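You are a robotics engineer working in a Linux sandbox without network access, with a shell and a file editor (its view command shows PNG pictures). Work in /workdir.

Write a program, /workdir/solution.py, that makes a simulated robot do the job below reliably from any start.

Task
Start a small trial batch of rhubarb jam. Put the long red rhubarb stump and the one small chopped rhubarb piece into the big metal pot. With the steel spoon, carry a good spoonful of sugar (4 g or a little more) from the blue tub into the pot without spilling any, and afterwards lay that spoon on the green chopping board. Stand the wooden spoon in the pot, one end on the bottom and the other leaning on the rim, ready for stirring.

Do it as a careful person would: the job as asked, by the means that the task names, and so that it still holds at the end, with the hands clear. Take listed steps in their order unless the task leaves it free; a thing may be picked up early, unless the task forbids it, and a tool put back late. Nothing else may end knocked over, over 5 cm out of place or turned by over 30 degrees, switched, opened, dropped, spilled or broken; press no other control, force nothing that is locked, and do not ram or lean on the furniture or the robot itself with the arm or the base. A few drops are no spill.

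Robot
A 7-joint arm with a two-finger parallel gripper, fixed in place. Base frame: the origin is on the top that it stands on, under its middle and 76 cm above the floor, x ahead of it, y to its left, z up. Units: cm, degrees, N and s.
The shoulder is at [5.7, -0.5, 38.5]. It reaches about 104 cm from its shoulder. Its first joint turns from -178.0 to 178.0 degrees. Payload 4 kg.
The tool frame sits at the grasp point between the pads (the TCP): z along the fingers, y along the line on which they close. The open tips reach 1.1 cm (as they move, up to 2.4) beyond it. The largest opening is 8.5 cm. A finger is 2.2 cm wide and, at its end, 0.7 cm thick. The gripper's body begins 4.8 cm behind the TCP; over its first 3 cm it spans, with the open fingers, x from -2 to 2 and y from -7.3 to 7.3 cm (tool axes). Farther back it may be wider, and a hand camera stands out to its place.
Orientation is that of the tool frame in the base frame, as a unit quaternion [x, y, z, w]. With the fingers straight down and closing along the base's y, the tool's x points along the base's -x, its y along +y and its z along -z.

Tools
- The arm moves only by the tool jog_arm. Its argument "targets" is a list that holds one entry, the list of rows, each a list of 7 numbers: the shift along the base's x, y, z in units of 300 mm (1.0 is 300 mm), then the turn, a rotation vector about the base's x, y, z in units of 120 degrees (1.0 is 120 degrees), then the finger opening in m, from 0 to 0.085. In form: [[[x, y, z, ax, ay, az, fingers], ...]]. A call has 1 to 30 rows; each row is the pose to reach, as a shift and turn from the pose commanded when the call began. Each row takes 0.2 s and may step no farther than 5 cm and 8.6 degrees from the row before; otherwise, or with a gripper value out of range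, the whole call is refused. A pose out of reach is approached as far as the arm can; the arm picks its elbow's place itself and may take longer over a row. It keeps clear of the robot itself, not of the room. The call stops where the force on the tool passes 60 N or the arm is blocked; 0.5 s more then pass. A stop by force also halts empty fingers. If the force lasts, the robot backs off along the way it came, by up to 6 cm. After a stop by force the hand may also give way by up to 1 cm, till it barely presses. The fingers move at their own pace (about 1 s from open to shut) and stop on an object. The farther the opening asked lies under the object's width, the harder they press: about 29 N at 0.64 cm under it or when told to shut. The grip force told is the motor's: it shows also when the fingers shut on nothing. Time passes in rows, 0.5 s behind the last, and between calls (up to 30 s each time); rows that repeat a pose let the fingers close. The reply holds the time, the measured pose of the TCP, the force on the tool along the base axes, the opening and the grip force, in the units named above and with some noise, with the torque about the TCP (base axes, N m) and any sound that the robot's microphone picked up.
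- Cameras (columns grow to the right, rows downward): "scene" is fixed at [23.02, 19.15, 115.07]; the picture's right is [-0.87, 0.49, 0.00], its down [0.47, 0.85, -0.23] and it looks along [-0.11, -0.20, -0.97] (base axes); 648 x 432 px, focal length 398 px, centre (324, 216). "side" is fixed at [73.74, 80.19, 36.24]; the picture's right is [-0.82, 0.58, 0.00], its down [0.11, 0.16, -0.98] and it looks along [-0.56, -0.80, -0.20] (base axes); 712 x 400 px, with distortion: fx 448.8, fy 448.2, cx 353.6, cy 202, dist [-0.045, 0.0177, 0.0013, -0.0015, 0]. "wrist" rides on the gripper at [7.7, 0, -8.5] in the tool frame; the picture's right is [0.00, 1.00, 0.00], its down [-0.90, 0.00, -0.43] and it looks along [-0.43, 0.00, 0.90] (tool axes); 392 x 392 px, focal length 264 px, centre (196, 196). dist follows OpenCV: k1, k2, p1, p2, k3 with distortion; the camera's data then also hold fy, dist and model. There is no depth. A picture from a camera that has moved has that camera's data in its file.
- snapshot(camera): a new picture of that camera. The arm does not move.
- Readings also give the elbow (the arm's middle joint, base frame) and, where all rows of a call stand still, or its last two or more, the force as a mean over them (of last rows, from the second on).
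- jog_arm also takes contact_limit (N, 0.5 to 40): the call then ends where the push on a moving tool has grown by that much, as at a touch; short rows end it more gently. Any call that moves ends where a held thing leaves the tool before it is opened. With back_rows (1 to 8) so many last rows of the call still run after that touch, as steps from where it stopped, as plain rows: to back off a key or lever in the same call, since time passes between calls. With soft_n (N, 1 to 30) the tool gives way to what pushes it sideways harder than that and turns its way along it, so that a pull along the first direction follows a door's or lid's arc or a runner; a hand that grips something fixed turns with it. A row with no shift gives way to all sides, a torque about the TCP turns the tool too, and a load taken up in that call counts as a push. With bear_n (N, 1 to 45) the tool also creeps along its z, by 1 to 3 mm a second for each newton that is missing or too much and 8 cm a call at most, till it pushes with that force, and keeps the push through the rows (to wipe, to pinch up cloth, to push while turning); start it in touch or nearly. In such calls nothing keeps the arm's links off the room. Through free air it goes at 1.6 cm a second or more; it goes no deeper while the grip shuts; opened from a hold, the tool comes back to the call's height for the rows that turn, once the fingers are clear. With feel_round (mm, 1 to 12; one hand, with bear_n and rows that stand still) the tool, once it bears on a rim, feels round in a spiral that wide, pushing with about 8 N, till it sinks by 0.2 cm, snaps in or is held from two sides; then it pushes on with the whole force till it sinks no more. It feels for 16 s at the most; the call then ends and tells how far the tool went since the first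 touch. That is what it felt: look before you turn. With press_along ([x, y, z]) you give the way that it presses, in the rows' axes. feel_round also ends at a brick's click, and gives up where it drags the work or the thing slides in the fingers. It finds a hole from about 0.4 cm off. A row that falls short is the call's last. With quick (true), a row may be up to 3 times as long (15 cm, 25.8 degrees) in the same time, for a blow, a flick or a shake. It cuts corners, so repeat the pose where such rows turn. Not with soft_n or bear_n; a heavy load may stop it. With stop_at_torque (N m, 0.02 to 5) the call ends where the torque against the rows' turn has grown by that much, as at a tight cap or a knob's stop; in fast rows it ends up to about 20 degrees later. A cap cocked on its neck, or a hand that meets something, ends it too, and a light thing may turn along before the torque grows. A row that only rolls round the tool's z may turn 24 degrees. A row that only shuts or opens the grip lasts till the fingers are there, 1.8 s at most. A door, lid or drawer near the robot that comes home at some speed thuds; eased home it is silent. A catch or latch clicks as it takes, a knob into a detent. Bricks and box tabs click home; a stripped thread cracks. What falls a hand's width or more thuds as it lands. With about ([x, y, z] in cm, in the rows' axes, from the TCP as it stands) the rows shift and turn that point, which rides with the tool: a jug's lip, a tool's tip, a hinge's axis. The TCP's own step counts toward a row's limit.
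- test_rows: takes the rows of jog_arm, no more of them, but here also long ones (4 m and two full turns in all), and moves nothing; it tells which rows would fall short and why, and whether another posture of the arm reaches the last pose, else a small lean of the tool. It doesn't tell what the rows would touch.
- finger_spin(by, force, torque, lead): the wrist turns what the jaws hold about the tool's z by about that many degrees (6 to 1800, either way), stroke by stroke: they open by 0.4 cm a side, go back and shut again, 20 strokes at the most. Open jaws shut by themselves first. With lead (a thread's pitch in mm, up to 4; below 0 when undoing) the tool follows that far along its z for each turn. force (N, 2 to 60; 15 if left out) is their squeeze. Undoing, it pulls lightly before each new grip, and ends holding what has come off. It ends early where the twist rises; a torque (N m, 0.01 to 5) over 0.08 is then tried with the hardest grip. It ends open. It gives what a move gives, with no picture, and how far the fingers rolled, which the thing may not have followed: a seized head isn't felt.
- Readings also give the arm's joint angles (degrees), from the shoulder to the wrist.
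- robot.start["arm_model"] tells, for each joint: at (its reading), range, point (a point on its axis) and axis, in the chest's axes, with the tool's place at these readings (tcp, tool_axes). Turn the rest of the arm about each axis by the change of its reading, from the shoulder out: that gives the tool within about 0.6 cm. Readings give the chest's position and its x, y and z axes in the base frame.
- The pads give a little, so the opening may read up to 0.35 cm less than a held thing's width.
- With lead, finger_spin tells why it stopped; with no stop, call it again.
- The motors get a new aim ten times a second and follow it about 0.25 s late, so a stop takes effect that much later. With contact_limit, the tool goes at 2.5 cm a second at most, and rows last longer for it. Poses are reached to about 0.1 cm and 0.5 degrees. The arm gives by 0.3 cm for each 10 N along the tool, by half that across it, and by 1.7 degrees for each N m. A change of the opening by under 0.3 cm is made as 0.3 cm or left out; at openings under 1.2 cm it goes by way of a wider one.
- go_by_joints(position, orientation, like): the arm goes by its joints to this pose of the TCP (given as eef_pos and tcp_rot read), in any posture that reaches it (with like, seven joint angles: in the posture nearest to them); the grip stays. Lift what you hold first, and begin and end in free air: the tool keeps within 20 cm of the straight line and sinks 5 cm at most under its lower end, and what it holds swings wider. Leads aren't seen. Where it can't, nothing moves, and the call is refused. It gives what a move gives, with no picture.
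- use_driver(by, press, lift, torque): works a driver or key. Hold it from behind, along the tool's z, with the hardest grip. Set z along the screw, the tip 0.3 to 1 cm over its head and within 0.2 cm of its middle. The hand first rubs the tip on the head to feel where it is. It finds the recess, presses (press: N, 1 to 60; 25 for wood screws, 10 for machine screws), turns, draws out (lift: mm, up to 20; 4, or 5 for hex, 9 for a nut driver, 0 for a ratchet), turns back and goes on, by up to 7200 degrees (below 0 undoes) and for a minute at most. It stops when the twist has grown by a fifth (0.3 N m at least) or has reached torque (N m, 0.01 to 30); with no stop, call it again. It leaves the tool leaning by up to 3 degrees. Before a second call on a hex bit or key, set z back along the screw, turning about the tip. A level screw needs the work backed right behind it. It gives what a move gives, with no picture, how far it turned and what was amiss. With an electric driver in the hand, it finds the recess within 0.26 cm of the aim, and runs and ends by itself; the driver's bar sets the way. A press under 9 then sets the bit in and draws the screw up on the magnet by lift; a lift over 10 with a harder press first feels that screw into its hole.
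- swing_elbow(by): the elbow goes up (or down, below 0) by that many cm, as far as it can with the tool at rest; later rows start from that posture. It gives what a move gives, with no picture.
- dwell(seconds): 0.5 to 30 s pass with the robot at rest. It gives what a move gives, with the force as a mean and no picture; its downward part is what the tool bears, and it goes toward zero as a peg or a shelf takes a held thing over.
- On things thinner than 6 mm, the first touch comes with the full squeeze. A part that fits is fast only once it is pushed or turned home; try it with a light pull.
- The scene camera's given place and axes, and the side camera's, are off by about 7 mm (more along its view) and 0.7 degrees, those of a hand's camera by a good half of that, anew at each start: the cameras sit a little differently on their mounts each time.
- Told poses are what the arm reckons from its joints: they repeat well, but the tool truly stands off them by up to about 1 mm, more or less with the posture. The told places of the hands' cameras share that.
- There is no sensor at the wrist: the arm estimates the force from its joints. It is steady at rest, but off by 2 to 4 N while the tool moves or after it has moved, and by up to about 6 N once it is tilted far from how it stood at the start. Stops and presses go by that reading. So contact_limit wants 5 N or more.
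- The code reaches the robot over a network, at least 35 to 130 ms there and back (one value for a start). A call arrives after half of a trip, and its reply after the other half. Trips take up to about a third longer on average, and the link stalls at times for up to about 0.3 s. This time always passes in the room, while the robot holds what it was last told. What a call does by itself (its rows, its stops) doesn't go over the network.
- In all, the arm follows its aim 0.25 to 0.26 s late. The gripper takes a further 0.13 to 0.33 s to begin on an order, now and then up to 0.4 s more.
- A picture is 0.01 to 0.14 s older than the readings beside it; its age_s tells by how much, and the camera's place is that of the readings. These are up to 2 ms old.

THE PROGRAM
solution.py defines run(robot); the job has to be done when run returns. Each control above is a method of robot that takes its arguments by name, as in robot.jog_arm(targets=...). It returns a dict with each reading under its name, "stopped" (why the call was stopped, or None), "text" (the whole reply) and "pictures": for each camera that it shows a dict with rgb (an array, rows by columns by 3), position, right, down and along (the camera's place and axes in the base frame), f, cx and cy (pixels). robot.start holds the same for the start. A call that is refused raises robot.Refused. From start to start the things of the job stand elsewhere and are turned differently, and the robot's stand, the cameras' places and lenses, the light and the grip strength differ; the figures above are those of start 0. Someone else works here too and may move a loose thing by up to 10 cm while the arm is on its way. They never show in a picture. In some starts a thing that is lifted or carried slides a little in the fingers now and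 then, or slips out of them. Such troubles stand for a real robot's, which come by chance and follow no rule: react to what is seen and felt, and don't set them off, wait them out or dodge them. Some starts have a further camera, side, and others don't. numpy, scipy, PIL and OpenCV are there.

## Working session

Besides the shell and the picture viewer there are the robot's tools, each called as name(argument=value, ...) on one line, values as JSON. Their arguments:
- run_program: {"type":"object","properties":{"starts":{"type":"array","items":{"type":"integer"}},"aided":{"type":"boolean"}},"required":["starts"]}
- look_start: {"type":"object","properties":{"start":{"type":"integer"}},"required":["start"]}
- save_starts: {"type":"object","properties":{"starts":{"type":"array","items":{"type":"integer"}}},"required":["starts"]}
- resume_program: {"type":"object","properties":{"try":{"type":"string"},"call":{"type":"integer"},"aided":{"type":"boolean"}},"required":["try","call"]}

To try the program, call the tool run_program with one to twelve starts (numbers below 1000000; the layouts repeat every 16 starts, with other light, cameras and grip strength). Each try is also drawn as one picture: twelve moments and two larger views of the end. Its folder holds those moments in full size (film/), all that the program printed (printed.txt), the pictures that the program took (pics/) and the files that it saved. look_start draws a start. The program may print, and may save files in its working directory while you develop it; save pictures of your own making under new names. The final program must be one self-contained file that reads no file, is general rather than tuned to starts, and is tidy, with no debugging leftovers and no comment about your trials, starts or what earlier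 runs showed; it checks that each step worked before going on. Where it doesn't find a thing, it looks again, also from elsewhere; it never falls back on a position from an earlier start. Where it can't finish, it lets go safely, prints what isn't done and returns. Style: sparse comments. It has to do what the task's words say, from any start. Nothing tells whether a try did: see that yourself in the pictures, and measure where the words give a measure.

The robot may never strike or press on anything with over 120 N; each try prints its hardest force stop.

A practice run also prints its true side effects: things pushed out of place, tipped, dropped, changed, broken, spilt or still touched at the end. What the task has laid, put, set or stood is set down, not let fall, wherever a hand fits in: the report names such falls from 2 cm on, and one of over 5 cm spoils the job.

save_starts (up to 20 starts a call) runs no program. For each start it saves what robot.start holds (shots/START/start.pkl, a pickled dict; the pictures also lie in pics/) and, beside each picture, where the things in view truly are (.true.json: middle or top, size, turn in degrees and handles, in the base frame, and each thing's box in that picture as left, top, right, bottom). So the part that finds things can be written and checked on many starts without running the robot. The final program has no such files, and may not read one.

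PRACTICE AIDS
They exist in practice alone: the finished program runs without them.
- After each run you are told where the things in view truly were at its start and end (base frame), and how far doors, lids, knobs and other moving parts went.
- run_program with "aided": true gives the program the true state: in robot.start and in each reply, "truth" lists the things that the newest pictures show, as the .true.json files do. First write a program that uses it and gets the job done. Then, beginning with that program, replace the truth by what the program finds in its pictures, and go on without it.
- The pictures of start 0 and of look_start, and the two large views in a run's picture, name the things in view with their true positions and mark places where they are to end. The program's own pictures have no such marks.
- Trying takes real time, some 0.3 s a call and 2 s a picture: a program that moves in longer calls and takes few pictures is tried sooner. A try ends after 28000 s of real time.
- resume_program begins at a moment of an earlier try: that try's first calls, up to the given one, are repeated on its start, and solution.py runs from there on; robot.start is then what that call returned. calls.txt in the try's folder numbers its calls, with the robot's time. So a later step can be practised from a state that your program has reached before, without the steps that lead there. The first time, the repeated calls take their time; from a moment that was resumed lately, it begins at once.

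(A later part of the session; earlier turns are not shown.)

```bash
cd /workdir && wc -l src/*.py && cat src/e_cook.py
```

```text
  149 src/a_geom.py
  344 src/b_plan.py
  140 src/c_view.py
  327 src/d_eyes.py
  597 src/e_cook.py
 1557 total


def grip(s, lean, flipped=False, clearance=0.0):
    """The hand in a lying thing's frame, its fingertips at s and that far above the support."""
    z = clearance + 1.1 * abs(np.sin(np.radians(lean)))
    return hand_at(s, 0, z, 180 * flipped, lean) @ shift(0, 0, -FINGER_REACH)


def way_down(hand):
    back = hand @ shift(0, 0, -14)
    return [raised(back, hand[2, 3] + TRAVEL_Z + 0.5 - back[2, 3]), hand @ shift(0, 0, -5), hand]


def head_of(hold):
    """The wooden spoon as a flat load, without the end of the handle that is to touch the rim."""
    s, side = box(np.linspace(-5, 14, 14), (-1, 0, 1)).T
    width, height = section(WOOD, s)
    radius = width.clip(0, 1)
    return np.column_stack([apply(np.linalg.inv(hold), np.column_stack([s, side * (width - radius), height])), radius])


def apart(A, B):
    return norm(A[:3, 3] - B[:3, 3]), abs(wrap(yaw_of(A) - yaw_of(B)))


def smooth(path, rows):
    marks = np.cumsum([0, *rows])
    return np.column_stack([np.interp(np.arange(marks[-1] + 1), marks, c) for c in np.transpose(path)])


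def eased(A, B):
    """Poses from A to B that start and stop gently."""
    fine = between(A, B, 0.05, 0.15)[0]
    share = (1 - np.cos(np.linspace(0, np.pi, len(fine) // 20 + 4)[1:])) / 2
    return fine[np.round(share * (len(fine) - 1)).astype(int)]


class Worker:
    """Looking, travelling, taking up and setting down."""

    def __init__(self, robot):
        self.room = Room()
        self.things = self.room.things
        self.arm = Arm(robot, self.room)
        self.planner = Planner(self.arm.kin, self.room)
        self.eyes = Eyes(robot, self.arm, self.room)
        self.origin, self.set_in_place = None, set()

    def rank(self, options, gap=None, load=None, **how):
        load = self.arm.load if load is None else load
        return self.planner.rank(options, gap or self.arm.gap, self.arm.q, load, **how)

    def go(self, options, limit=np.inf, **how):
        """Travel to the first pose of the best workable option; gives its poses and its note."""
        barred, floor = [], TRAVEL_Z if self.room.clutter else SURVEY_Z
        for cost, keys, note, q in self.rank(options, **how):
            if cost > limit or len(barred) > 7:
                break
            if any(abs(q - other).max() < 30 for other in barred):
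                continue
            route = self.arm.held and self.planner.short_route(self.arm.q, q, self.arm.gap, self.arm.load)
            if not route:
                self.rise()
                route = self.planner.route(self.arm.q, q, self.arm.gap, self.arm.load, floor)
            if route:
                self.arm.travel(route)
                return keys, note
            barred.append(q)
        raise NoWay("no clear way for the arm")

    def rise(self, height=TRAVEL_Z + 1):
        """Take the hand, and what it holds, up clear of everything."""
        here = self.arm.pose
        lift = height - self.planner.hand_clearance(here, self.arm.gap, self.arm.load, None)[1]
        if lift < 0.5:
            return
        ways = [(0, 0, 0)] + [(*(far * heading(a)), far / 5) for far in (4, 9) for a in range(0, 360, 45)]
        options = []
        for (x, y, cost), first in itertools.product(ways, (min(2.5, lift), min(7, lift))):
            options.append((cost, [raised(here, first), shift(x, y, first) @ here, shift(x, y, lift) @ here], None))
        ranked = self.rank(options, stay=True)
        self.arm.jog(ranked[0][1] if ranked else [raised(here, lift)], step=2)

    def view_from(self, point, height, baseline=0.0):
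        """Take pictures of a point from that height: one, or three beside each other for depth."""
        options = []
        for yaw, tilt, extra in itertools.product(range(0, 360, 20), (0, 10, 20), (0, 6)):
            T = hand_at(0, 0, height + extra, yaw, tilt + 17)
            eye = (T @ self.eyes.mount)[:3, 3]
            T[:2, 3] = point[:2] - eye[:2] - (eye[2] - point[2]) * np.tan(np.radians(tilt)) * heading(yaw)
            keys = [T @ shift(0, -baseline, 0), T, T @ shift(0.9 * baseline, 0, 0.43 * baseline)]
            options.append((abs(tilt - 10) / 12 + extra / 4, keys, None))
        keys, _ = self.go(options)
        views = [self.eyes.shoot()]
        for key in keys[1:] if baseline else []:
            self.arm.jog([key])
            views.append(self.eyes.shoot())
        return views

    def tour(self, centre, radius, bearings, height=SURVEY_Z + 8, baseline=0.0):
        """Views of places on a circle, leaving out those that the arm can't get to."""
        for bearing in bearings:
            with contextlib.suppress(NoWay):
                yield self.view_from(np.append(centre + radius * heading(bearing), 0), height, baseline)

    def survey(self):
        here = self.arm.pose
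        out = here[:2, 3] - BASE_AXIS
        if here[2, 3] < SURVEY_Z and not self.room.clutter:
            top = shift(*out * min(0, 46 / norm(out) - 1), SURVEY_Z + 4 - here[2, 3]) @ here
            lean = Rot.from_rotvec([out[1], -out[0], 0] / norm(out) * 12, degrees=True)
            top[:3, :3] = lean.as_matrix() @ top[:3, :3]
            self.arm.jog([raised(here, (top[2, 3] - here[2, 3]) / 2), top], step=4)
        groups = [*self.tour(BASE_AXIS, 62, (-30, 15, 55, 90), baseline=5),
                  *self.tour(BASE_AXIS, 38, (80, 30, -25), baseline=5)]
        if not groups:
            raise Setback("the table could not be looked over")
        views = sum(groups, [])
        self.eyes.calibrate(views)
        for name in (POT, TUB, BOARD, WOOD, STEEL):
            if not self.eyes.find(name, views):
                self.search(name)
        self.eyes.map_table(groups)

    def spot(self, name, views, near=None, reach=85):
        """Find a thing in the views; a doubtful match has to be borne out from close by."""
        if self.eyes.find(name, views, near, reach):
            return True
        place, value = self.eyes.hunch
        if value > 0.28 and self.room.clutter:
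            with contextlib.suppress(NoWay):
                return self.eyes.find(name, views + self.view_from(place[:3, 3], 28, 5), place, 5)
        return False

    def search(self, name):
        """Look for a thing where it was last (rhubarb at first on the board), in the pot, then all over the table."""
        self.room.lose(name)
        last = self.room.lost.get(name, self.things.get(BOARD))
        self.rise()
        if last is not None and self.room.clutter:
            pot = self.things.get(POT, last)
            for about, radius, bearings, height in ((last, 0, [0], 30), (last, 0, [0], 45), (pot, 0, [0], 30),
                                                    (last, 20, range(0, 360, 60), 36), (pot, 5, (0, 120, 240), 26)):
                for views in self.tour(about[:2, 3], radius, bearings, height):
                    if self.spot(name, views, about, 25 + radius):
                        return
        for radius, bearings in ((45, (80, 30, -20, -70)), (65, (-30, 15, 60)), (40, (105, 140, 175, -110))):
            for views in self.tour(BASE_AXIS, radius, bearings):
                if self.spot(name, views):
                    return
        raise Setback(f"the {name} is nowhere to be seen")

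    def need(self, *names):
        for name in names:
            if name not in self.things:
                self.search(name)

    def recheck(self, name):
        """Look at a thing from here; gives how it stands off from what was thought, or None if that is much."""
        before, views = self.things[name], [self.eyes.shoot()]
        if not self.eyes.find(name, views, before, 13):
            if self.arm.grams:
                raise Setback(f"the {name} is not in sight")
            self.search(name)
            return None
        after = self.things[name]
        far, turn = apart(before, after)
        if far > 1.2 or turn > (50 if name == PIECE else 8):
            return None
        return after @ np.linalg.inv(before)

    def approach(self, name, options, **how):
        """Go to where the best option begins and make sure that the thing is still where it was."""
        self.need(name)
        for _ in range(5):
            keys, note = self.go(list(options(self.things[name])), **how)
            correction = self.recheck(name)
            if correction is not None:
                return correction @ keys, note
        raise Setback(f"the {name} does not stay put")

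    def take(self, name, grips, limit=np.inf, grasp=None):
        opening, least, most = grasp or GRASPS[name]
        self.arm.fingers(OPEN)
        keys, _ = self.approach(name, lambda T: [(cost, way_down(T @ g), None) for cost, g in grips],
                                gap=opening, ignore=name, limit=limit)
        self.arm.jog([keys[1]], gap=max(opening, 5.5))
        correction = self.recheck(name)
        if correction is None:
            raise Setback(f"the {name} has been moved")
        _, above, hand = correction @ keys
        self.arm.jog([above], gap=opening)
        if self.arm.jog([hand], step=0.5, touch=7):
            short = norm(self.arm.pose[:3, 3] - hand[:3, 3])
            self.arm.jog([raised(self.arm.pose, 0.3)])
            if short > 0.7:
                self.room.lose(name)
                raise Setback(f"the fingers met something on the way to the {name}")
        self.arm.fingers(0)
        if not least < self.arm.gap < most:
            self.arm.fingers(opening)
            self.room.lose(name)
            raise Setback(f"the fingers missed the {name}")
        self.origin = self.things.pop(name)
        self.set_in_place.discard(name)
        self.room.left_spots[name].append(self.origin[:2, 3])
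        askew = wrap(4 * (yaw_of(self.origin) - yaw_of(self.arm.pose @ spin(2, 90)))) / 4
        in_hand = np.linalg.inv(self.arm.pose) @ self.origin @ spin(2, -askew)
        in_hand[1, 3] = 0
        self.arm.held, self.arm.in_hand, self.arm.as_taken = name, in_hand, in_hand
        self.rise(CARRY_Z + 0.5)

    def drag_free(self, name, grips):
        """Press on the far edge of a thing that is hemmed in, and draw it to where one of the grips has room."""
        presses = box([0] if name == PIECE else (0, -2, 2), (0, 20, -20, 40, -40), (20, 30, 42), (0, 1), (1.7, 1.3, 1))

        def moves(T):
            for way, far in itertools.product(range(0, 360, 20), (3, 5, 7, 10)):
                move = np.append(far * heading(way), 0)
                balls = np.vstack([balls_of(name, shift(share * move) @ T) for share in (0.3, 0.65, 1)])
                under = self.eyes.support(name, balls[:, :2])
                level = (under <= T[2, 3] + 0.1) & ((under > 0) | (self.eyes.bareness(balls[:, :2]) > -1))
                keys = np.array([way_down(shift(move) @ T @ g) for _, g in grips])
                room = self.planner.hand_clearance(keys, GRASPS[name][0], None, name)[0].min(1).max()
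                if room > 1.2 and level.all() and (self.room.to_all(balls[:, :3], name) > 0.8).all():
                    yield far / 4 + 2 * max(0, 2.5 - room), way, shift(move)

        def options(T):
            best = sorted(moves(T), key=lambda m: m[0])[:6]
            for (cost, way, move), (s, askew, lean, flipped, ahead) in itertools.product(best, presses):
                spot = placed(*(T @ shift(s, 0, 0))[:3, 3], way + 180 + askew)
                press, end = (spot @ grip(ahead, k * lean * (1 - 2 * flipped), flipped, 1.2) for k in (1, 0.5))
                keys = [way_down(press)[0], raised(press, TRAVEL_Z), raised(press, 2.5), press, move @ end]
                yield cost + abs(s) / 2 + (abs(askew) + lean) / 30 - 3 * ahead, keys, move

        (_, *down, press, end), move = self.approach(name, options, gap=0.1, ignore=name)
        self.arm.fingers(0)
        self.arm.jog(down)
        self.arm.jog([raised(press, -0.8)], step=0.4, touch=6)
        here = self.arm.pose
        stroke = between(here, raised(end, here[2, 3] - press[2, 3]), 0.5, 1.2)[0]
        self.arm.send([*[here] * 6, *stroke], bear_n=8, press_along=[0, 0, -1])
        self.things[name] = move @ self.things[name]
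        self.arm.jog([raised(self.arm.pose, 2.5)])
        self.rise()

    def hand_for(self, pose):
        return pose @ np.linalg.inv(self.arm.in_hand)

    def reuse(self, name, place):
        """A cost for putting a thing back on a spot where it fell or was taken up."""
        return sum(3 * max(0, 6.5 - norm(place[:2, 3] - spot)) for spot in self.room.left_spots[name])

    def set_down(self, keys):
        """Bring the held thing along the poses to rest at the last, and let go."""
        name = self.arm.held
        self.arm.jog(keys[:-1])
        if self.arm.jog(keys[-1:], step=0.5, turn=1.5, touch=6):
            if norm(self.arm.pose[:3, 3] - keys[-1][:3, 3]) > 2.2:
                self.arm.jog(keys[-2::-1])
                raise Setback(f"the {name} met something on its way down")
        self.things[name] = self.arm.pose @ self.arm.in_hand
        self.set_in_place.add(name)
        self.arm.held, self.arm.grams = None, 0
        self.arm.fingers(self.arm.released)

    def lay(self, places):
        """Lay the held thing at the best of (cost, pose)."""
        keys, _ = self.go([(cost, [self.hand_for(raised(T, 0.05)) @ shift(0, 0, -back) for back in (10, 4, 0)], None)
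                           for cost, T in places], gap=self.arm.released)
        self.set_down(keys)
        self.arm.jog(keys[-2::-1])
        self.rise()

    def handy_places(self, name, around, wanted):
        """Bare places, with their costs, from which a spoon can be taken in the wanted grip."""
        places = self.eyes.bare_places(name, around)
        options = [(apart(T, around)[0] / 15, way_down(T @ wanted), k) for k, T in enumerate(places)]
        ranked = self.planner.rank(options, GRASPS[name][0], self.arm.q, ignore=name)
        return [(cost, places[k]) for k, cost in {k: cost for cost, _, k, _ in ranked[::-1]}.items()]

    def spoon_grip(self, name, s, lean, flipped):
        stands = abs(self.things[name][2, 0]) > 0.3
        return grip(s, lean, flipped, -0.7 if stands else 0.15 if name == STEEL else 0.05)

    def take_to_lay(self, name, places):
        """Take a spoon in a grip that can lay it at one of the places."""
        grips, spots = [], (-1, 1, -3, -5.5) if name == STEEL else (-1, 2, 5, -4, -8)
        for lean, flipped in itertools.product((-45, -30, -15, 0, 15, 30, 45), (0, 1)):
            hold = grip(-1, lean, flipped, 0.15)
            ranked = self.rank([(cost, way_down(T @ hold), None) for cost, T in places], GRASPS[name][0],
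                               balls_of(name, np.linalg.inv(hold)), ignore=name)
            grips += [(r[0] + abs(s) / 2, self.spoon_grip(name, s, lean, flipped)) for r in ranked[:1] for s in spots]
        try:
            self.take(name, grips)
        except NoWay:
            if self.planner.whim < 2 or not grips:
                raise
            self.drag_free(name, grips)
            self.take(name, grips)

    def confirm(self, name, test, where):
        self.arm.fingers(OPEN)
        if not self.eyes.find(name, [self.eyes.shoot()], self.things[name], 8):
            self.search(name)
        if not test(name):
            raise Setback(f"the {name} is not {where}")

    def let_go(self):
        """Put back whatever is still held."""
        if self.arm.held:
            places = [self.origin, *self.eyes.bare_places(self.arm.held, self.origin)]
            self.lay([(apart(T, self.origin) @ np.array([0.2, 0.02]), T) for T in places])

    def attempt(self, step, *arguments):
        """Try a step several times; when a trouble comes back, choose other ways and look over the table anew."""
        troubles, repeats = [], 0
        for _ in range(12):
            try:
                self.planner.whim = min(repeats, 3)
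                self.rise()
                afresh = repeats == 3 and not self.arm.grams
                if afresh:
                    self.let_go()
                if not self.arm.held:
                    self.arm.fingers(OPEN)
                if afresh:
                    self.survey()
                step(*arguments)
                return True
            except Setback as trouble:
                print(f"setback: {trouble}")
                repeats = troubles.count(str(trouble)) + isinstance(trouble, NoWay)
                troubles.append(str(trouble))
        return False


class Cook(Worker):
    def __init__(self, robot):
        super().__init__(robot)
        self.sugar_level, self.sugar_spot, self.poured = None, np.zeros(2), 0

    def take_rhubarb(self, name):
        """Take it by its sides; if it is hemmed in, take the stump by its ends or draw the thing free first."""
        sides, spots = ((0, 90, 180, 270), [0]) if name == PIECE else ((0, 180), (0, -2.5, 2.5))
        grips = [(abs(lean) / 8 + abs(skew) / 6 + 2 * abs(s), shift(s, 0, 0) @ spin(2, side + skew) @ grip(0, lean))
                 for side, s, lean, skew in box(sides, spots, (0, 10, -10, 20, -20, 30), (0, 15, -15, 28, -28))]
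        with contextlib.suppress(NoWay):
            return self.take(name, grips)
        if name == STUMP:
            ends = [(abs(lean) / 8 + 3 * abs(s), shift(s, 0, 0) @ spin(2, side) @ grip(0, lean, 0, -0.6))
                    for side, s, lean in box((90, 270), (0, -0.3, 0.3), (0, 10, -10, 20, -20, 30))]
            with contextlib.suppress(NoWay):
                return self.take(name, ends, grasp=BY_THE_ENDS)
        self.drag_free(name, grips)
        self.take(name, grips)

    def add_rhubarb(self, name):
        if self.arm.held != name:
            self.need(POT, *(RHUBARB if name == STUMP else [name]))
            if self.room.in_pot(name) and name in self.set_in_place:
                return
            try:
                self.take_rhubarb(name)
            except NoWay:
                if not self.room.in_pot(name) or self.planner.whim < 3:
                    raise
                return print(f"the {name} fell into the pot and can't be reached to be set down properly")

        def options(pot):
            outward = pot[:2, 3] - BASE_AXIS
            spare = pot[:2, 3] + 6.5 * outward / norm(outward)
            x, y, yaw = box(np.arange(-7.5, 8, 1.5), np.arange(-7.5, 8, 1.5), np.arange(0, 360, 20)).T
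            for place in poses_of(pot[0, 3] + x, pot[1, 3] + y, POT_FLOOR + 0.05, yaw)[np.hypot(x, y) < 8.2]:
                crowding, hand = max(0, 11 - norm(place[:2, 3] - spare)) / 2, self.hand_for(place)
                yield crowding + self.reuse(name, place), [raised(hand, dz) for dz in (30, 18, 3, 0)], None

        keys, _ = self.approach(POT, options, gap=self.arm.released)
        self.set_down(keys)
        self.arm.jog(keys[-2::-1])
        self.confirm(name, self.room.in_pot, "in the pot")

    def ready_to_scoop(self):
        """Tells whether the steel spoon is held slantwise from behind and still lies well in the fingers."""
        if self.arm.held != STEEL or self.arm.as_taken[0, 0] < 0 or self.arm.as_taken[2, 0] < 0.5:
            return False
        self.eyes.check_hold()
        hand = np.linalg.inv(self.arm.in_hand) @ shift(0, 0, FINGER_REACH)
        lean, roll = np.degrees(np.arcsin([hand[0, 2], hand[2, 1]]))
        return 24 < lean < 56 and abs(roll) < 21 and -5 < hand[0, 3] < 1.5

    def fetch_spoon(self):
        """Take the steel spoon slantwise from behind, after laying it handier if that can't be done."""
        scooping = [(abs(lean - 40) / 8 + abs(s + 1.3), grip(s, lean, 0, 0.15))
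                    for s in (-1.3, -2) for lean in (40, 35, 45)]
        if not self.arm.held:
            with contextlib.suppress(NoWay):
                return self.take(STEEL, scooping, limit=5)
            self.take_to_lay(STEEL, self.handy_places(STEEL, self.things[STEEL], scooping[0][1]))
        self.lay(self.handy_places(STEEL, self.origin, scooping[0][1]))
        self.take(STEEL, scooping)

    def spoon_path(self, origin, bearing, path):
        """Hand poses for the steel spoon's tip at (ahead, height, pitch) from a place."""
        return [self.hand_for(placed(*(origin + u * heading(bearing)), z, bearing, pitch) @ shift(-STEEL_TIP))
                for u, z, pitch in path]

    def dig(self, exit_pitch, high):
        z = self.sugar_level
        steeper = max(0, 5 * (9.5 - z))
        level = (2.5, 19.5 + 1.5 * high, 0)
        return np.array([level, (2, 18 + high, 22), (1, 17 + high / 2, 45), (-1.2, z + 1.5, 62 + steeper / 2),
                         (-0.3, z - 1.2, 58 + steeper), (2.1, z - 2.1, 50 + steeper),
                         (3.3, z - 1.8, exit_pitch + steeper), (3.3, z + 2.5, exit_pitch),
                         (3.1, 13.7 + high / 4, 30), (2.8, 16 + high, 14), level])

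    def settle(self, bearing, stroke):
        """Jiggle the spoon over the tub, so that no loose grain is left to fall on the way."""
        self.arm.send([shift(*stroke * k * heading(bearing + side), 0) @ self.arm.pose
                       for side in (0, 90) for k in (-1, 1, -1, 1, -1, 1, 0)])

    def pour_point(self, vessel):
        middle = self.things[vessel][:2, 3]
        toward = self.things[STUMP][:2, 3] - middle if vessel == POT and self.room.in_pot(STUMP) else np.zeros(2)
        return middle + toward * 2 / max(norm(toward), 2)

    def ways_to_pour(self, vessel, bearing, before):
        for turn in range(-90, 91, 15):
            pouring = self.spoon_path(self.pour_point(vessel), bearing + turn, POURS[vessel])
            yield abs(turn) / 70, before + pouring, bearing + turn

    def scoop(self):
        def options(tub):
            for bearing, high in itertools.product(range(0, 360, 15), (0, 8)):
                keys = self.spoon_path(tub[:2, 3], bearing, [(0, 25 + high, 0), *self.dig(EXIT_PITCH, high)])
                for cost, whole, _ in list(self.ways_to_pour(POT, bearing, keys))[::3]:
                    yield cost + high / 4, whole, (bearing, high)

        _, (bearing, high) = self.approach(TUB, options, ignore=TUB)
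        exit_pitch, tub = EXIT_PITCH, self.things[TUB][:2, 3]
        for _ in range(4):
            if not self.ready_to_scoop():
                raise Setback("the steel spoon has slid in the fingers")
            keys = [self.arm.pose, *self.spoon_path(tub, bearing, self.dig(exit_pitch, high))]
            if not self.rank(list(self.ways_to_pour(POT, bearing, keys)), stay=True, ignore=TUB):
                raise NoWay("no clear way to scoop")
            path = smooth(self.dig(exit_pitch, high), (5, 5, 6, 4, 5, 5, 10, 4, 5, 6))
            poses, in_hand = self.spoon_path(tub, bearing, path), self.arm.in_hand
            self.arm.jog(poses[:1])
            self.arm.grams = 0.1
            self.arm.jog(poses[1:], turn=7)
            self.settle(bearing, 0.6 if high else 1.0)
            self.arm.jog(eased(self.arm.pose, raised(self.arm.pose, 5.5 - high / 2)))
            self.arm.grams = max(0.1, self.eyes.sugar_on_spoon())
            print(f"about {self.arm.grams:.1f} g of sugar on the spoon")
            if LEAST_SUGAR <= self.poured + self.arm.grams <= MOST_SUGAR:
                break
            if apart(in_hand, self.arm.in_hand)[0] < 0.5:
                exit_pitch += 3 if self.poured + self.arm.grams > MOST_SUGAR else -2

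    def carry_over(self, vessel):
        """Carry the spoon level to above a vessel; gives its bearing there."""
        for _ in range(4):
            options = self.ways_to_pour(vessel, yaw_of(self.arm.pose @ self.arm.in_hand), [self.arm.pose])
            ranked = self.rank(list(options), stay=True, ignore=TUB)
            if not ranked:
                raise NoWay("no clear way to pour")
            _, keys, bearing, _ = ranked[0]
            self.arm.jog(eased(self.arm.pose, keys[1]))
            if self.recheck(vessel) is not None:
                return bearing
        raise Setback(f"the {vessel} does not stay put")

    def pour(self, vessel):
        bearing, point = self.carry_over(vessel), self.pour_point(vessel)
        for _ in range(3):
            self.arm.jog(self.spoon_path(point, bearing, smooth(POURS[vessel], (10, 8, 10, 8))))
            if vessel == POT:
                self.poured, self.sugar_spot = self.poured + self.arm.grams, point - self.things[POT][:2, 3]
            self.arm.grams = 0
            self.arm.send([raised(self.arm.pose, dz) for dz in (1.2, 0, 1.2, 0, 0, 0)])
            self.arm.jog(self.spoon_path(point, bearing, smooth(POURS[vessel][::-1], (5, 5, 4, 5))))
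            if self.eyes.sugar_on_spoon() < 2:
                break

    def add_sugar(self):
        self.need(POT, TUB)
        if self.sugar_level is None:
            self.sugar_level = self.eyes.sugar_level(self.view_from(self.things[TUB][:3, 3] + [0, 0, 10], 24, 2.5))
        if not self.arm.grams and self.poured < LEAST_SUGAR:
            for _ in range(3):
                if self.ready_to_scoop():
                    break
                self.fetch_spoon()
            self.scoop()
        if self.arm.grams > 1:
            with contextlib.suppress(NoWay):
                self.pour(POT)
        if self.arm.grams:
            self.pour(TUB)
        if self.poured < LEAST_SUGAR:
            raise Setback("there is not enough sugar in the pot yet")

    def lay_spoon(self):
        def places(board):
            for x, y, yaw in itertools.product((0, -3, 3, -5.5, 5.5), (0, -3, 3), range(0, 360, 15)):
                place = placed(x, y, BOARD_H + 0.05, yaw)
                margin = (BOARD_HALF - abs(balls_of(STEEL, place)[:, :2]).max(0)).min()
                if margin > 2:
                    yield (7 - margin) / 3 + np.hypot(x, y) / 6 + self.reuse(STEEL, board @ place), board @ place

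        def options(board):
            return [(cost, way_down(self.hand_for(T)), None) for cost, T in places(board)]

        self.need(BOARD)
        if self.arm.held != STEEL:
            self.need(STEEL)
            if self.room.on_board(STEEL) and STEEL in self.set_in_place:
                return
            self.take_to_lay(STEEL, list(places(self.things[BOARD])))
        keys, _ = self.approach(BOARD, options, gap=self.arm.released)
        self.set_down(keys)
        self.arm.jog(keys[-2::-1])
        self.confirm(STEEL, self.room.on_board, "on the board")

    def spoon_stands(self):
        """Look at the pot for the wooden spoon; tells whether it stands there head down."""
        self.rise(26)
        self.arm.fingers(OPEN)
        for height in (38, 50):
            pot = self.things[POT]
            views = self.view_from(pot[:3, 3] + [0, 0, 8], height)
            if self.eyes.find(POT, views, pot, 13) and self.eyes.find(WOOD, views, self.things.get(WOOD, pot), 35):
                return self.things[WOOD][2, 0] < -0.4
        self.room.lose(WOOD)
        return False

    def ways_to_stand(self, pot, hold):
        for bearing, out in itertools.product(range(0, 360, 15), (6.5, 5)):
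            foot = out * heading(bearing)
            rest = leaning(pot, foot[None], np.array([bearing]))[0] @ shift(WOOD_TIP)
            keys = [raised(rest, dz) @ spin(1, more) @ shift(-WOOD_TIP) @ hold
                    for dz, more in ((23.5, 10), (3.5, 10), (0.3, 6), (-0.1, 0))]
            level = placed(*pot[:2, 3], 36, bearing) @ shift(-hold[0, 3], 0, 0) @ hold
            cost = (7 - norm(foot - self.sugar_spot)).clip(0) + (6.5 - out) / 3
            yield cost + self.reuse(WOOD, rest @ shift(-WOOD_TIP)), [level, *keys], None

    def take_wooden_spoon(self):
        grips = []
        for s, lean, flipped in itertools.product((-3, 1, -7), (0, 15, -15), (0, 1)):
            hold = self.spoon_grip(WOOD, s, lean, flipped)
            ranked = self.rank(list(self.ways_to_stand(self.things[POT], hold)), 3, head_of(hold), ignore=WOOD)
            grips += [(r[0] + abs(lean) / 15 + abs(s + 3), hold) for r in ranked[:1]]
        self.take(WOOD, grips)

    def fetch_wooden_spoon(self):
        """Take the wooden spoon so that it can be stood, after laying it handier if that can't be done."""
        self.need(WOOD)
        with contextlib.suppress(NoWay):
            return self.take_wooden_spoon()
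        self.take_to_lay(WOOD, self.handy_places(WOOD, self.things[WOOD], grip(-3, 15)))
        self.lay(self.handy_places(WOOD, self.origin, grip(-3, 15)))
        self.take_wooden_spoon()

    def stand_spoon(self):
        self.need(POT)
        if self.arm.held != WOOD:
            stands = (WOOD not in self.things or self.room.in_pot(WOOD)) and self.spoon_stands()
            if stands and WOOD in self.set_in_place:
                return
            try:
                self.fetch_wooden_spoon()
            except NoWay:
                if not stands or self.arm.held or self.planner.whim < 3:
                    raise
                return print("the wooden spoon fell into the pot and can't be reached to be set down properly")
        hold = np.linalg.inv(self.arm.in_hand)
        keys, _ = self.approach(POT, lambda pot: self.ways_to_stand(pot, hold), gap=3, load=head_of(hold))
        self.set_down(keys)
        if not self.spoon_stands():
            raise Setback("the wooden spoon is not seen standing in the pot")


def run(robot):
    cook = Cook(robot)
    steps = [("look over the table", cook.survey),
             ("put the rhubarb stump into the pot", cook.add_rhubarb, STUMP),
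             ("put the rhubarb piece into the pot", cook.add_rhubarb, PIECE),
             ("carry a spoonful of sugar into the pot", cook.add_sugar),
             ("lay the steel spoon on the board", cook.lay_spoon),
             ("stand the wooden spoon in the pot", cook.stand_spoon)]
    for k, (title, *step) in enumerate(steps):
        if not cook.attempt(*step):
            cook.attempt(cook.let_go)
            print("not done:", "; ".join(rest[0] for rest in steps[k:]))
            return
        print("done:", title)
```

View /workdir/runs/041_start1211/film.png

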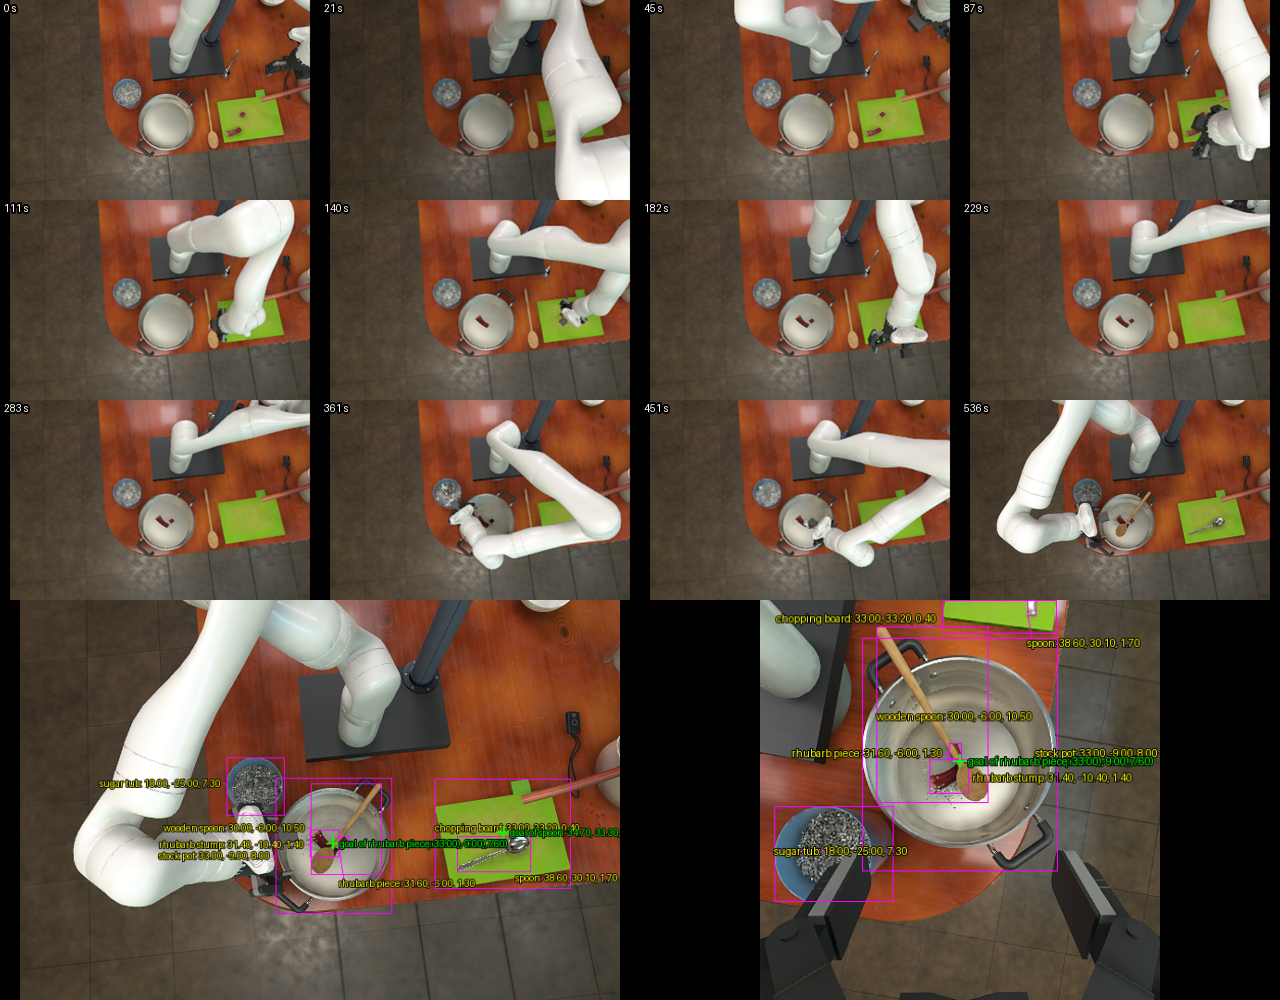

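```bash
cd /workdir && cat src/d_eyes.py && cat dev/loaded.py
```

```text
def ring(radius, z):
    return np.column_stack([radius * heading(np.arange(0, 360, 6)), np.full(60, z)])


def outline(corners, count):
    """Points spread along a counter-clockwise polygon, and the inward direction at each."""
    corners = np.vstack([corners, corners[:1]])
    length = np.cumsum([0, *norm(np.diff(corners, axis=0))])
    marks = (np.arange(count) + 0.5) * length[-1] / count
    points, ahead = (np.column_stack([np.interp(marks + d, length, c) for c in corners.T]) for d in (0, 0.02))
    inward = np.cross([0, 0, 1], ahead - points)
    return points, inward / norm(inward)[:, None]


def both_sides(shape):
    return np.vstack([shape * [1, -1, 1], shape[::-1]])


OUTLINES = {name: outline(both_sides(shape), 40 + 6 * int(shape[-1, 0])) for name, shape in SHAPES.items()}
OUTLINES[STUMP] = outline(np.array([[-3.7, -1.3, 1], [-1.5, -1.1, 1], [0, -1.05, 1], [1.5, -1.25, 1], [3.3, -1.85, 1],
                                    [3.7, 0.95, 1], [0, 1.1, 1], [-2, 0.9, 1], [-3.9, 0.55, 1]]), 50)
OUTLINES[POT] = outline(ring(POT_LIP, POT_H), 90)
OUTLINES[TUB] = outline(ring(TUB_LIP, TUB_H), 70)
BAR = outline(both_sides(box((15.15, 16.45), (4,), (14.6,))), 30)
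OUTLINES[HANDLES] = [np.vstack([part, part * [-1, -1, 1]]) for part in BAR]
OUTLINES[BOARD] = outline(both_sides(box((-1, 1), (1,), (1,)) * [*BOARD_HALF, BOARD_H]), 100)

# Colours as the logarithms of red and of blue over green, and how far they may stray.
COLOURS = {STUMP: (0.75, 0, 0.5, 0.3), PIECE: (0.7, -0.03, 0.5, 0.3), STEEL: (0.02, 0, 0.4, 0.4),
           WOOD: (0.22, -0.38, 0.3, 0.3), POT: (0, -0.03, 0.35, 0.35), TUB: (-0.3, 0.25, 0.3, 0.3),
           BOARD: (-0.26, -1.15, 0.4, 0.55), HANDLES: (0, 0, 0.3, 0.3), TABLE: (0.62, -0.5, 0.4, 0.45),
           FLESH: (0.25, -0.16, 0.2, 0.18)}


def tints(rgb):
    return cv2.transform(np.log(rgb + 8), np.array([[1, -1, 0], [0, -1, 1], [0, 0.6, 0]]))


def likeness(name, tint):
    red, blue, red_spread, blue_spread = COLOURS[name]
    like = np.exp(-((tint[..., 0] - red) / red_spread) ** 2 - ((tint[..., 1] - blue) / blue_spread) ** 2)
    return np.maximum(like, 0.75 * likeness(FLESH, tint)) if name in RHUBARB else like


def mean_of_seen(values):
    """The mean along the first axis without the gaps, and where there is one."""
    count = np.isfinite(values).sum(0)
    return np.nansum(values, 0) / count.clip(1), count > 0


def sugar_in_bowl(view, spoon):
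    """Grams on the steel spoon, from the area in which dark gaps between grains run both ways."""
    cell = 0.05
    x, y = np.mgrid[2.8:10.2:cell, -2.6:2.6:cell]
    image = sample(view.rgb, view.project(apply(spoon, np.dstack([x, y, 0 * x + 1.55]))))
    gray = np.log(blur(image, 1).min(2) + 25)
    bowl = ((abs(y) < section(STEEL, x)[0] - 0.2) & (x > 4.3) & (x < 9.2)).astype(np.float32)
    gaps = [blur(cv2.morphologyEx(gray, cv2.MORPH_BLACKHAT, np.ones(bar, np.uint8)).clip(0, 0.3) * bowl, 5)
            for bar in ((9, 1), (1, 9))]
    grainy = np.minimum(*gaps) / blur(bowl, 5).clip(0.01) * bowl
    pile = grainy > 0.6 * max(0.07, np.percentile(grainy[bowl > 0], 90))
    return 0.21 * (pile.sum() * cell ** 2) ** 1.5


class Matcher:
    """Scores poses by how much of a thing's outline shows as an edge with the thing's colour inside."""

    def __init__(self, name, sights, about, tolerance):
        self.name, self.sights = name, []
        self.points, self.inward = OUTLINES[name]
        points = apply(about, self.points).reshape(-1, 3)
        for view, image in sights:
            pixel = norm(points.mean(0) - view.eye) / view.focal[0]
            step = max(tolerance, 1.3 * pixel)
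            if np.isfinite(sample(image, view.project(points), np.nan)).any():
                soft = blur(np.nan_to_num(image), 0.4 * step / pixel)
                soft[ndimage.maximum_filter(np.isnan(image[..., 0]), int(step / pixel) + 2)] = np.nan
                self.sights.append((view, soft, step))

    def __call__(self, poses):
        level, inward = apply(poses, self.points), self.inward @ poses[:, :3, :3].transpose(0, 2, 1)
        values = np.full((max(1, len(self.sights)), *level.shape[:2]), np.nan)
        for value, (view, image, step) in zip(values, self.sights):
            points, toward = level.copy(), view.eye - level
            if self.name == PIECE:  # a block's outline runs along its far top edges and its near bottom edges
                points[..., 2] += 0.55 * np.tanh(4 * (inward * toward).sum(-1) / toward[..., 2])
            inner, outer = (sample(image, view.project(points + k * inward), np.nan) for k in (step, -step))
            core = sample(image, view.project(points + 0.7 * inward), np.nan) if self.name in RHUBARB else inner
            unrest = np.nan_to_num(norm(outer - np.roll(outer, 1, 1)))
            edge = np.tanh(norm(inner - outer) / 0.4) - 0.5 * np.tanh(unrest / 0.4)
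            value[:] = edge * likeness(self.name, core)
        value, seen = mean_of_seen(values)
        return value.sum(1) / np.sqrt(seen.sum(1).clip(1) * len(self.points))


class Eyes:
    def __init__(self, robot, arm, room):
        self.robot, self.arm, self.room = robot, arm, room
        self.things = room.things
        self.mount = np.linalg.inv(arm.pose) @ View(robot.start["pictures"]["wrist"]).frame
        self.offset, self.cast = np.zeros((2, 3), np.float32)
        self.bare_map = self.hunch = None
        self.roll = 0

    def shoot(self):
        time.sleep(0.4)  # the arm comes to rest
        view = View(self.robot.snapshot(camera="wrist")["pictures"]["wrist"], self.mount)
        view.adjust(self.offset, self.arm.gap)
        return view

    def calibrate(self, views):
        """Correct the camera's place and its colour cast by the look of the fingers."""
        offset = mount_offset(views, self.arm.gap)
        self.offset += offset
        for view in views:
            view.adjust(offset, self.arm.gap)
        self.cast[:2] = np.median(np.vstack([tints(v.rgb)[v.usable == 0] for v in views]), 0)[:2]

    def sight(self, view, name, low=True):
        """The view with its tints, blank where the robot or, for a low thing, anything else is in the way."""
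        hidden = (view.usable == 0) | view.covered_by(box((-9.8, 11.7), (-13.3, 21.9), (6.7, 10.1)))
        for radius, top, xy in ((11, 7, (0, 0)), (5.5, 40, BASE_AXIS)):
            hidden |= view.covered_by(np.vstack([ring(radius, 0), ring(radius, top)]) + (*xy, 0))
        others = {self.arm.held: view.hand @ self.arm.in_hand} if self.arm.held else {}
        if low:
            others.update({k: T for k, T in self.things.items() if name not in RHUBARB or k not in (STEEL, WOOD)})
        for other, T in others.items():
            if other in SHAPES and other != name:
                balls = balls_of(other, T)
                for pair in zip(balls, balls[1:]):
                    hidden |= view.covered_by(np.vstack([b[:3] + ring(b[3] + 0.6, z) for b in pair for z in (-.6, .6)]))
            elif other == TUB:
                hidden |= view.covered_by(apply(T, np.vstack([ring(5, 0), ring(TUB_LIP, TUB_H)])))
            elif other == POT:
                floor, mouth = (view.covered_by(apply(T, ring(POT_R, z))) for z in (0, POT_H))
                body = apply(T, np.vstack([ring(POT_LIP, 0), ring(POT_LIP, POT_H)]))
                hidden |= view.covered_by(body) & ~(floor & (mouth | (view.eye[2] < POT_H + 5)))
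        if low and self.room.clutter:
            cells = self.room.clutter.data
            depth = (cells - view.eye) @ view.frame[:3, 2]
            specks = np.zeros_like(view.usable)
            for (u, v), d in zip(view.project(cells[depth > 5]), depth[depth > 5]):
                cv2.circle(specks, (int(u), int(v)), int(view.focal[0] / d) + 1, 1, -1)
            hidden |= specks > 0
        image = tints(view.rgb) - self.cast
        image[hidden] = np.nan
        return view, image

    def support(self, name, xy):
        z = np.zeros(xy.shape[:-1])
        if name in SHAPES and BOARD in self.things:
            board = self.things[BOARD]
            z[(abs((xy - board[:2, 3]) @ board[:2, :2]) < BOARD_HALF).all(-1)] = BOARD_H
        if name in SHAPES and POT in self.things:
            z[norm(xy - self.things[POT][:2, 3]) < POT_R] = POT_FLOOR
        return z

    def candidates(self, name, sights, centre, reach, count=10):
        """Places and turns where the thing's colour shows in about its shape, on a map made of the views."""
        points, inward = OUTLINES[name]
        size = norm(points[:, :2]).max()
        cell = 0.4 if size > 5 else 0.3
        half, n = int(size / cell) + 1, int((reach + size) / cell)
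        xy = centre + cell * np.moveaxis(np.mgrid[-n:n + 1, -n:n + 1], 0, -1)
        grid = np.dstack([xy, self.support(name, xy) + points[:, 2].mean()])
        like, seen = mean_of_seen([sample(blur(likeness(name, image), 0.8), view.project(grid), np.nan)
                                   for view, image in sights])
        slopes = np.nan_to_num(np.gradient(np.where(seen, like, np.nan))).astype(np.float32)
        best, turn = np.zeros((2, *like.shape))
        for yaw in [0] if name in (POT, TUB) else np.arange(0, 360, min(15, 55 / size)):
            R = spin(2, yaw)[:2, :2]
            kernels = np.zeros((2 * half + 1, 2 * half + 1, 2), np.float32)
            np.add.at(kernels, tuple(np.round(R @ points[:, :2].T / cell).astype(int) + half), inward[:, :2] @ R.T)
            response = sum(cv2.filter2D(slopes[k], -1, kernels[..., k], borderType=cv2.BORDER_CONSTANT) for k in (0, 1))
            turn[response > best], best = yaw, np.maximum(best, response)
        if name in SHAPES and self.bare_map is not None:
            best[(self.bareness(xy) < -5) & (self.support(name, xy) == 0)] = 0
        peaks = (best == ndimage.maximum_filter(best, 7)) & (best > 0.3 * best.max()) & (norm(xy - centre) < reach)
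        return np.column_stack([xy[peaks], turn[peaks]])[np.argsort(-best[peaks])[:count]]

    def fit(self, name, sights, start, side, near, tolerance, span):
        """The best pose around a start, its score and its side (-1: upside down). What the pictures
        leave open stays as in near."""
        size, mirror = norm(OUTLINES[name][0][:, :2]).max(), np.diag([1, side, 1, 1])
        matcher = Matcher(name, sights, placed(*start[:2], 0, start[2]), tolerance)

        def score(c):
            value = matcher(poses_of(c[:, 0], c[:, 1], self.support(name, c[:, :2]), c[:, 2]) @ mirror)
            if near is None:
                return value
            off = norm(c[:, :2] - near[:2, 3]) + abs(wrap(c[:, 2] - yaw_of(near))) * size / 60
            return value + 0.04 * np.exp(-off / 2)

        turn = 0 if name in (POT, TUB) else min(25, 60 * span / size)
        return *climb(score, start, [span, span, turn], 3, (7, 5, 5)), side

    def fits_lying(self, name, views, near, reach):
        sights = [self.sight(view, name, name in SHAPES) for view in views]
        starts = [*self.candidates(name, sights, BASE_AXIS if near is None else near[:2, 3], reach)]
        if near is not None:
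            starts.append(np.array([*near[:2, 3], yaw_of(near)]))
        ways = ((0, 1), (0, -1), (180, -1)) if name == STUMP and name in self.room.lost else ((0, 1),)
        rough = [self.fit(name, sights, start + (0, 0, turn), side, near, 0.35, 0.8)
                 for start in starts for turn, side in ways]
        for start, _, side in sorted(rough, key=lambda fit: -fit[1])[:3]:
            (x, y, yaw), value, _ = self.fit(name, sights, start, side, near, 0.25 if name == STUMP else 0.17, 0.3)
            yield placed(x, y, self.support(name, np.array([[x, y]]))[0], yaw), value

    def fits_at_pot(self, name, views):
        """The steel spoon lying in the pot; the wooden one standing in it or lying across its rim."""
        pot = self.things[POT]
        grid = box(np.arange(-10, 10.1, 0.8), np.arange(-10, 10.1, 0.8), np.arange(0, 360, 3))
        grid = grid[(norm(grid[:, :2]) < 10) & ((grid[:, :2] * heading(grid[:, 2])).sum(1) > 0)]
        matcher = Matcher(name, [self.sight(view, name, name == STEEL) for view in views], raised(pot, 8), 0.35)
        for stands, turn in itertools.product((False, True) if name == WOOD else (False,), (0, 180)):
            def poses(c):
                flat = poses_of(*(pot[:2, 3] + c[:, :2]).T, POT_H if name == WOOD else POT_FLOOR, c[:, 2])
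                return (leaning(pot, c[:, :2], c[:, 2]) if stands else flat) @ spin(2, turn)

            def score(c):
                return np.concatenate([matcher(poses(part)) for part in np.array_split(c, 10)])

            best, value = climb(score, grid[score(grid).argmax()], (0.6, 0.6, 3), 2)
            yield poses(best[None])[0], value

    def find(self, name, views, near=None, reach=85):
        """Note where a thing is. A single view has to show a small thing well, unless it is where expected."""
        def merit(fit):
            expected = near is not None and norm(fit[0][:3, 3] - near[:3, 3]) < 1.2
            return fit[1] - (0.35 if expected or name not in SHAPES or len(views) > 2 else 0.5)

        fits = [(near, 0), *self.fits_lying(name, views, near, reach)]
        if name in (STEEL, WOOD) and POT in self.things and (name in self.room.lost or self.room.in_pot(name)):
            fits += self.fits_at_pot(name, views)
        self.hunch, best = max(fits, key=lambda fit: fit[1]), max(fits, key=merit)
        if merit(best) < 0:
            return False
        T = best[0]
        if name == POT and (near is None or norm(T[:3, 3] - near[:3, 3]) > 1.2):
            yaws = np.arange(-90, 90, 2)
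            turns = poses_of(*T[:3, 3], yaws + (0 if near is None else yaw_of(near)))
            values = Matcher(HANDLES, [self.sight(v, POT, False) for v in views], turns, 0.4)(turns)
            T = turns[(values - (near is not None) * abs(yaws) / 400).argmax()]
        elif name == POT:
            T[:3, :3] = near[:3, :3]
        self.room.put(name, T)
        return True

    def map_table(self, groups):
        """Note what stands up from the table, and where its top is not bare."""
        middles, unknown = [group[1] for group in groups], []
        self.room.clutter = None
        for before, view, after in groups:
            points = stereo(view, [before, after], 13, 300)
            known = view.covered_by(apply(self.things[POT], ring(POT_R, POT_H)))
            known = np.float32(known | np.isnan(self.sight(view, TABLE)[1][..., 0]))
            unknown.append(points[sample(cv2.dilate(known, np.ones((11, 11))), view.project(points)) == 0])
        points = np.vstack(unknown)
        keep = (points[:, 2] > 5.5) & (self.room.to_stand(points) > 3) & (self.room.to_column(points) > 4)
        keep &= (norm(points[:, :2] - self.things[POT][:2, 3]) > 20) | (points[:, 2] > 26)
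        self.room.clutter = cKDTree(solid_parts(points[keep], middles))
        grid = np.dstack([*np.meshgrid(*[np.arange(-90, 90, 0.6)] * 2), np.zeros((300, 300))])
        like, _ = mean_of_seen([sample(likeness(TABLE, image), view.project(grid), np.nan)
                                for view, image in (self.sight(v, TABLE) for v in middles)])
        bare = (like > 0.35) | (cKDTree(balls_of(STEEL, self.things[STEEL])[:, :3]).query(grid)[0] < 4)
        self.bare_map = 0.6 * (ndimage.distance_transform_edt(bare) - ndimage.distance_transform_edt(~bare))

    def bareness(self, xy):
        """How far places lie within the bare part of the table; negative outside of it."""
        return sample(np.float32(self.bare_map), (xy + 90) / 0.6, -99)

    def bare_places(self, name, around):
        """Poses near a place where the thing would lie on the bare table with room about it."""
        grid = box(np.arange(-60, 61, 4), np.arange(-60, 61, 4), np.arange(0, 360, 30))
        x, y, yaw = grid[np.argsort(norm(grid[:, :2]))].T
        places = poses_of(x + around[0, 3], y + around[1, 3], 0, yaw)
        points = apply(places, balls_of(name, np.eye(4))[:, :3])
        free = (self.bareness(points[..., :2]) > 4.5) & (self.room.to_all(points, name) > 4)
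        return places[(free & (self.support(name, points[..., :2]) == 0)).all(1)][:300]

    def check_hold(self):
        """Look how the steel spoon has slid, pivoted and rolled since it was taken; gives the view and its pose."""
        view, taken = self.shoot(), self.arm.as_taken
        s = (np.linalg.inv(taken) @ [0, 0, FINGER_REACH - 0.9, 1])[0]
        pinch = placed(s, 0, section(STEEL, s)[1], 0, -11)
        points, inward = outline(both_sides(SHAPES[STEEL][4:]), 130)

        def moved(c):
            back, side, sunk, pitch, roll = c.T
            pivot = pinch @ poses_of(0, 0, 0, 0, pitch, roll) @ np.linalg.inv(pinch)
            return taken @ pivot @ poses_of(-back, side, -0.4 * back - sunk)

        def scorer(step):
            image = np.where(view.usable[..., None], blur(tints(view.rgb), 11 * step), np.float32("nan"))

            def score(c):
                inner, outer = (sample(image, view.project(apply(view.hand @ moved(c), points + k * inward)), np.nan)
                                for k in (step, -step))
                unlikely = 0.5 * c[:, 2] ** 2 + 1.2e-3 * (c[:, 3] - 4 * c[:, 0]) ** 2 + 1e-3 * abs(c[:, 4])
                return mean_of_seen(np.tanh(norm(inner - outer) / 0.35).T)[0] - unlikely
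            return score

        rolls = (-14, 0, 14) if self.arm.gap > 0.5 else (-85, 85)
        grid = box(np.arange(-1.4, 3.5, 0.2), (-0.15, 0.15), (-0.3, 0, 0.3), np.arange(-10, 21, 1.5), rolls)
        rough = scorer(0.13)
        best, _ = climb(rough, grid[rough(grid).argmax()], (0.25, 0.2, 0.3, 2, 8), 2, 5)
        best, _ = climb(scorer(0.07), best, (0.15, 0.08, 0.15, 1.5, 3), 2, 5)
        slid = (abs(best[[0, 2, 3]]) > (0.3, 0.3, 2)).any()
        if not self.arm.grams or self.arm.gap < 0.5:
            self.roll = best[4].clip(-35, 35)  # a spoon on its edge is laid down half righted, and then falls flat
        self.arm.in_hand = moved(np.array([[*best[:4] * [slid, 0, slid, slid], self.roll]]))[0]
        return view, view.hand @ moved(best[None])[0]

    def sugar_level(self, views):
        if not self.find(TUB, views, self.things[TUB], 13):
            self.room.lose(TUB)
            raise Setback("the sugar tub is not where it was")
        points = stereo(views[1], views[::2], 12, 50)
        heights = points[norm(points[:, :2] - self.things[TUB][:2, 3]) < 4, 2]
        if len(heights) < 100 or not 5 < np.median(heights) < TUB_H:
            raise Setback("the sugar's level can't be made out")
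        return np.median(heights) - 0.45

    def sugar_on_spoon(self):
        return sugar_in_bowl(*self.check_hold())
import glob,numpy as np,cv2,json,os
def loaded(run):
    L=[l.split() for l in open(f'/workdir/runs/{run}/calls.txt')]
    L=[l for l in L if l and l[0].isdigit()]
    pics=sorted(glob.glob(f'/workdir/runs/{run}/pics/*_wrist.png'),key=lambda p:int(os.path.basename(p).split('_')[0]))
    snaps=[i for i,l in enumerate(L) if l[3]=='snapshot']
    if len(pics)==len(snaps)+1: pics=pics[1:]
    out=[]
    for i in range(4,len(L)):
        d=[float(L[j][1])-float(L[j-1][1]) for j in range(i-3,i)]
        if L[i][3]=='snapshot' and all(L[j][3]=='jog_arm' for j in range(i-4,i)) and 5.5<d[0]<7.5 and 5.5<d[1]<7.5 and 3<d[2]<4.5:
            out.append((int(L[i][0]),pics[snaps.index(i)] if len(pics)==len(snaps) else None))
    return out,len(pics),len(snaps)
if __name__=='__main__':
    import sys
    tiles=[]
    for run in sys.argv[1:]:
        o,a,b=loaded(run); print(run,o,a,b)
        for k,p in o:
            if p:
                im=cv2.imread(p)[50:155,144:249]
                im=cv2.resize(im,None,fx=4,fy=4,interpolation=cv2.INTER_CUBIC)
                cv2.putText(im,f'{run[4:]} {k}',(5,20),0,0.6,(0,255,0),2)
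                tiles.append(im)
    while len(tiles)%3: tiles.append(0*tiles[0])
    cv2.imwrite('/workdir/pics/pick.png',np.vstack([np.hstack(tiles[i:i+3]) for i in range(0,len(tiles),3)]))
```

```bash
cd /workdir && python3 dev/loaded.py 041_start1211 041_start1209 041_start1212 && cat runs/041_start1211/calls.txt | sed -n '150,330p' | cut -c1-150
```

```text
041_start1211 [] 68 68
041_start1209 [] 52 52
041_start1212 [] 50 50Traceback (most recent call last):
  File "/workdir/dev/loaded.py", line 26, in <module>
    cv2.imwrite('/workdir/pics/pick.png',np.vstack([np.hstack(tiles[i:i+3]) for i in range(0,len(tiles),3)]))
                                         ~~~~~~~~~^^^^^^^^^^^^^^^^^^^^^^^^^^^^^^^^^^^^^^^^^^^^^^^^^^^^^^^^^^
    return _nx.concatenate(arrs, 0, dtype=dtype, casting=casting)
           ~~~~~~~~~~~~~~~^^^^^^^^^^^^^^^^^^^^^^^^^^^^^^^^^^^^^^^
ValueError: need at least one array to concatenate
```

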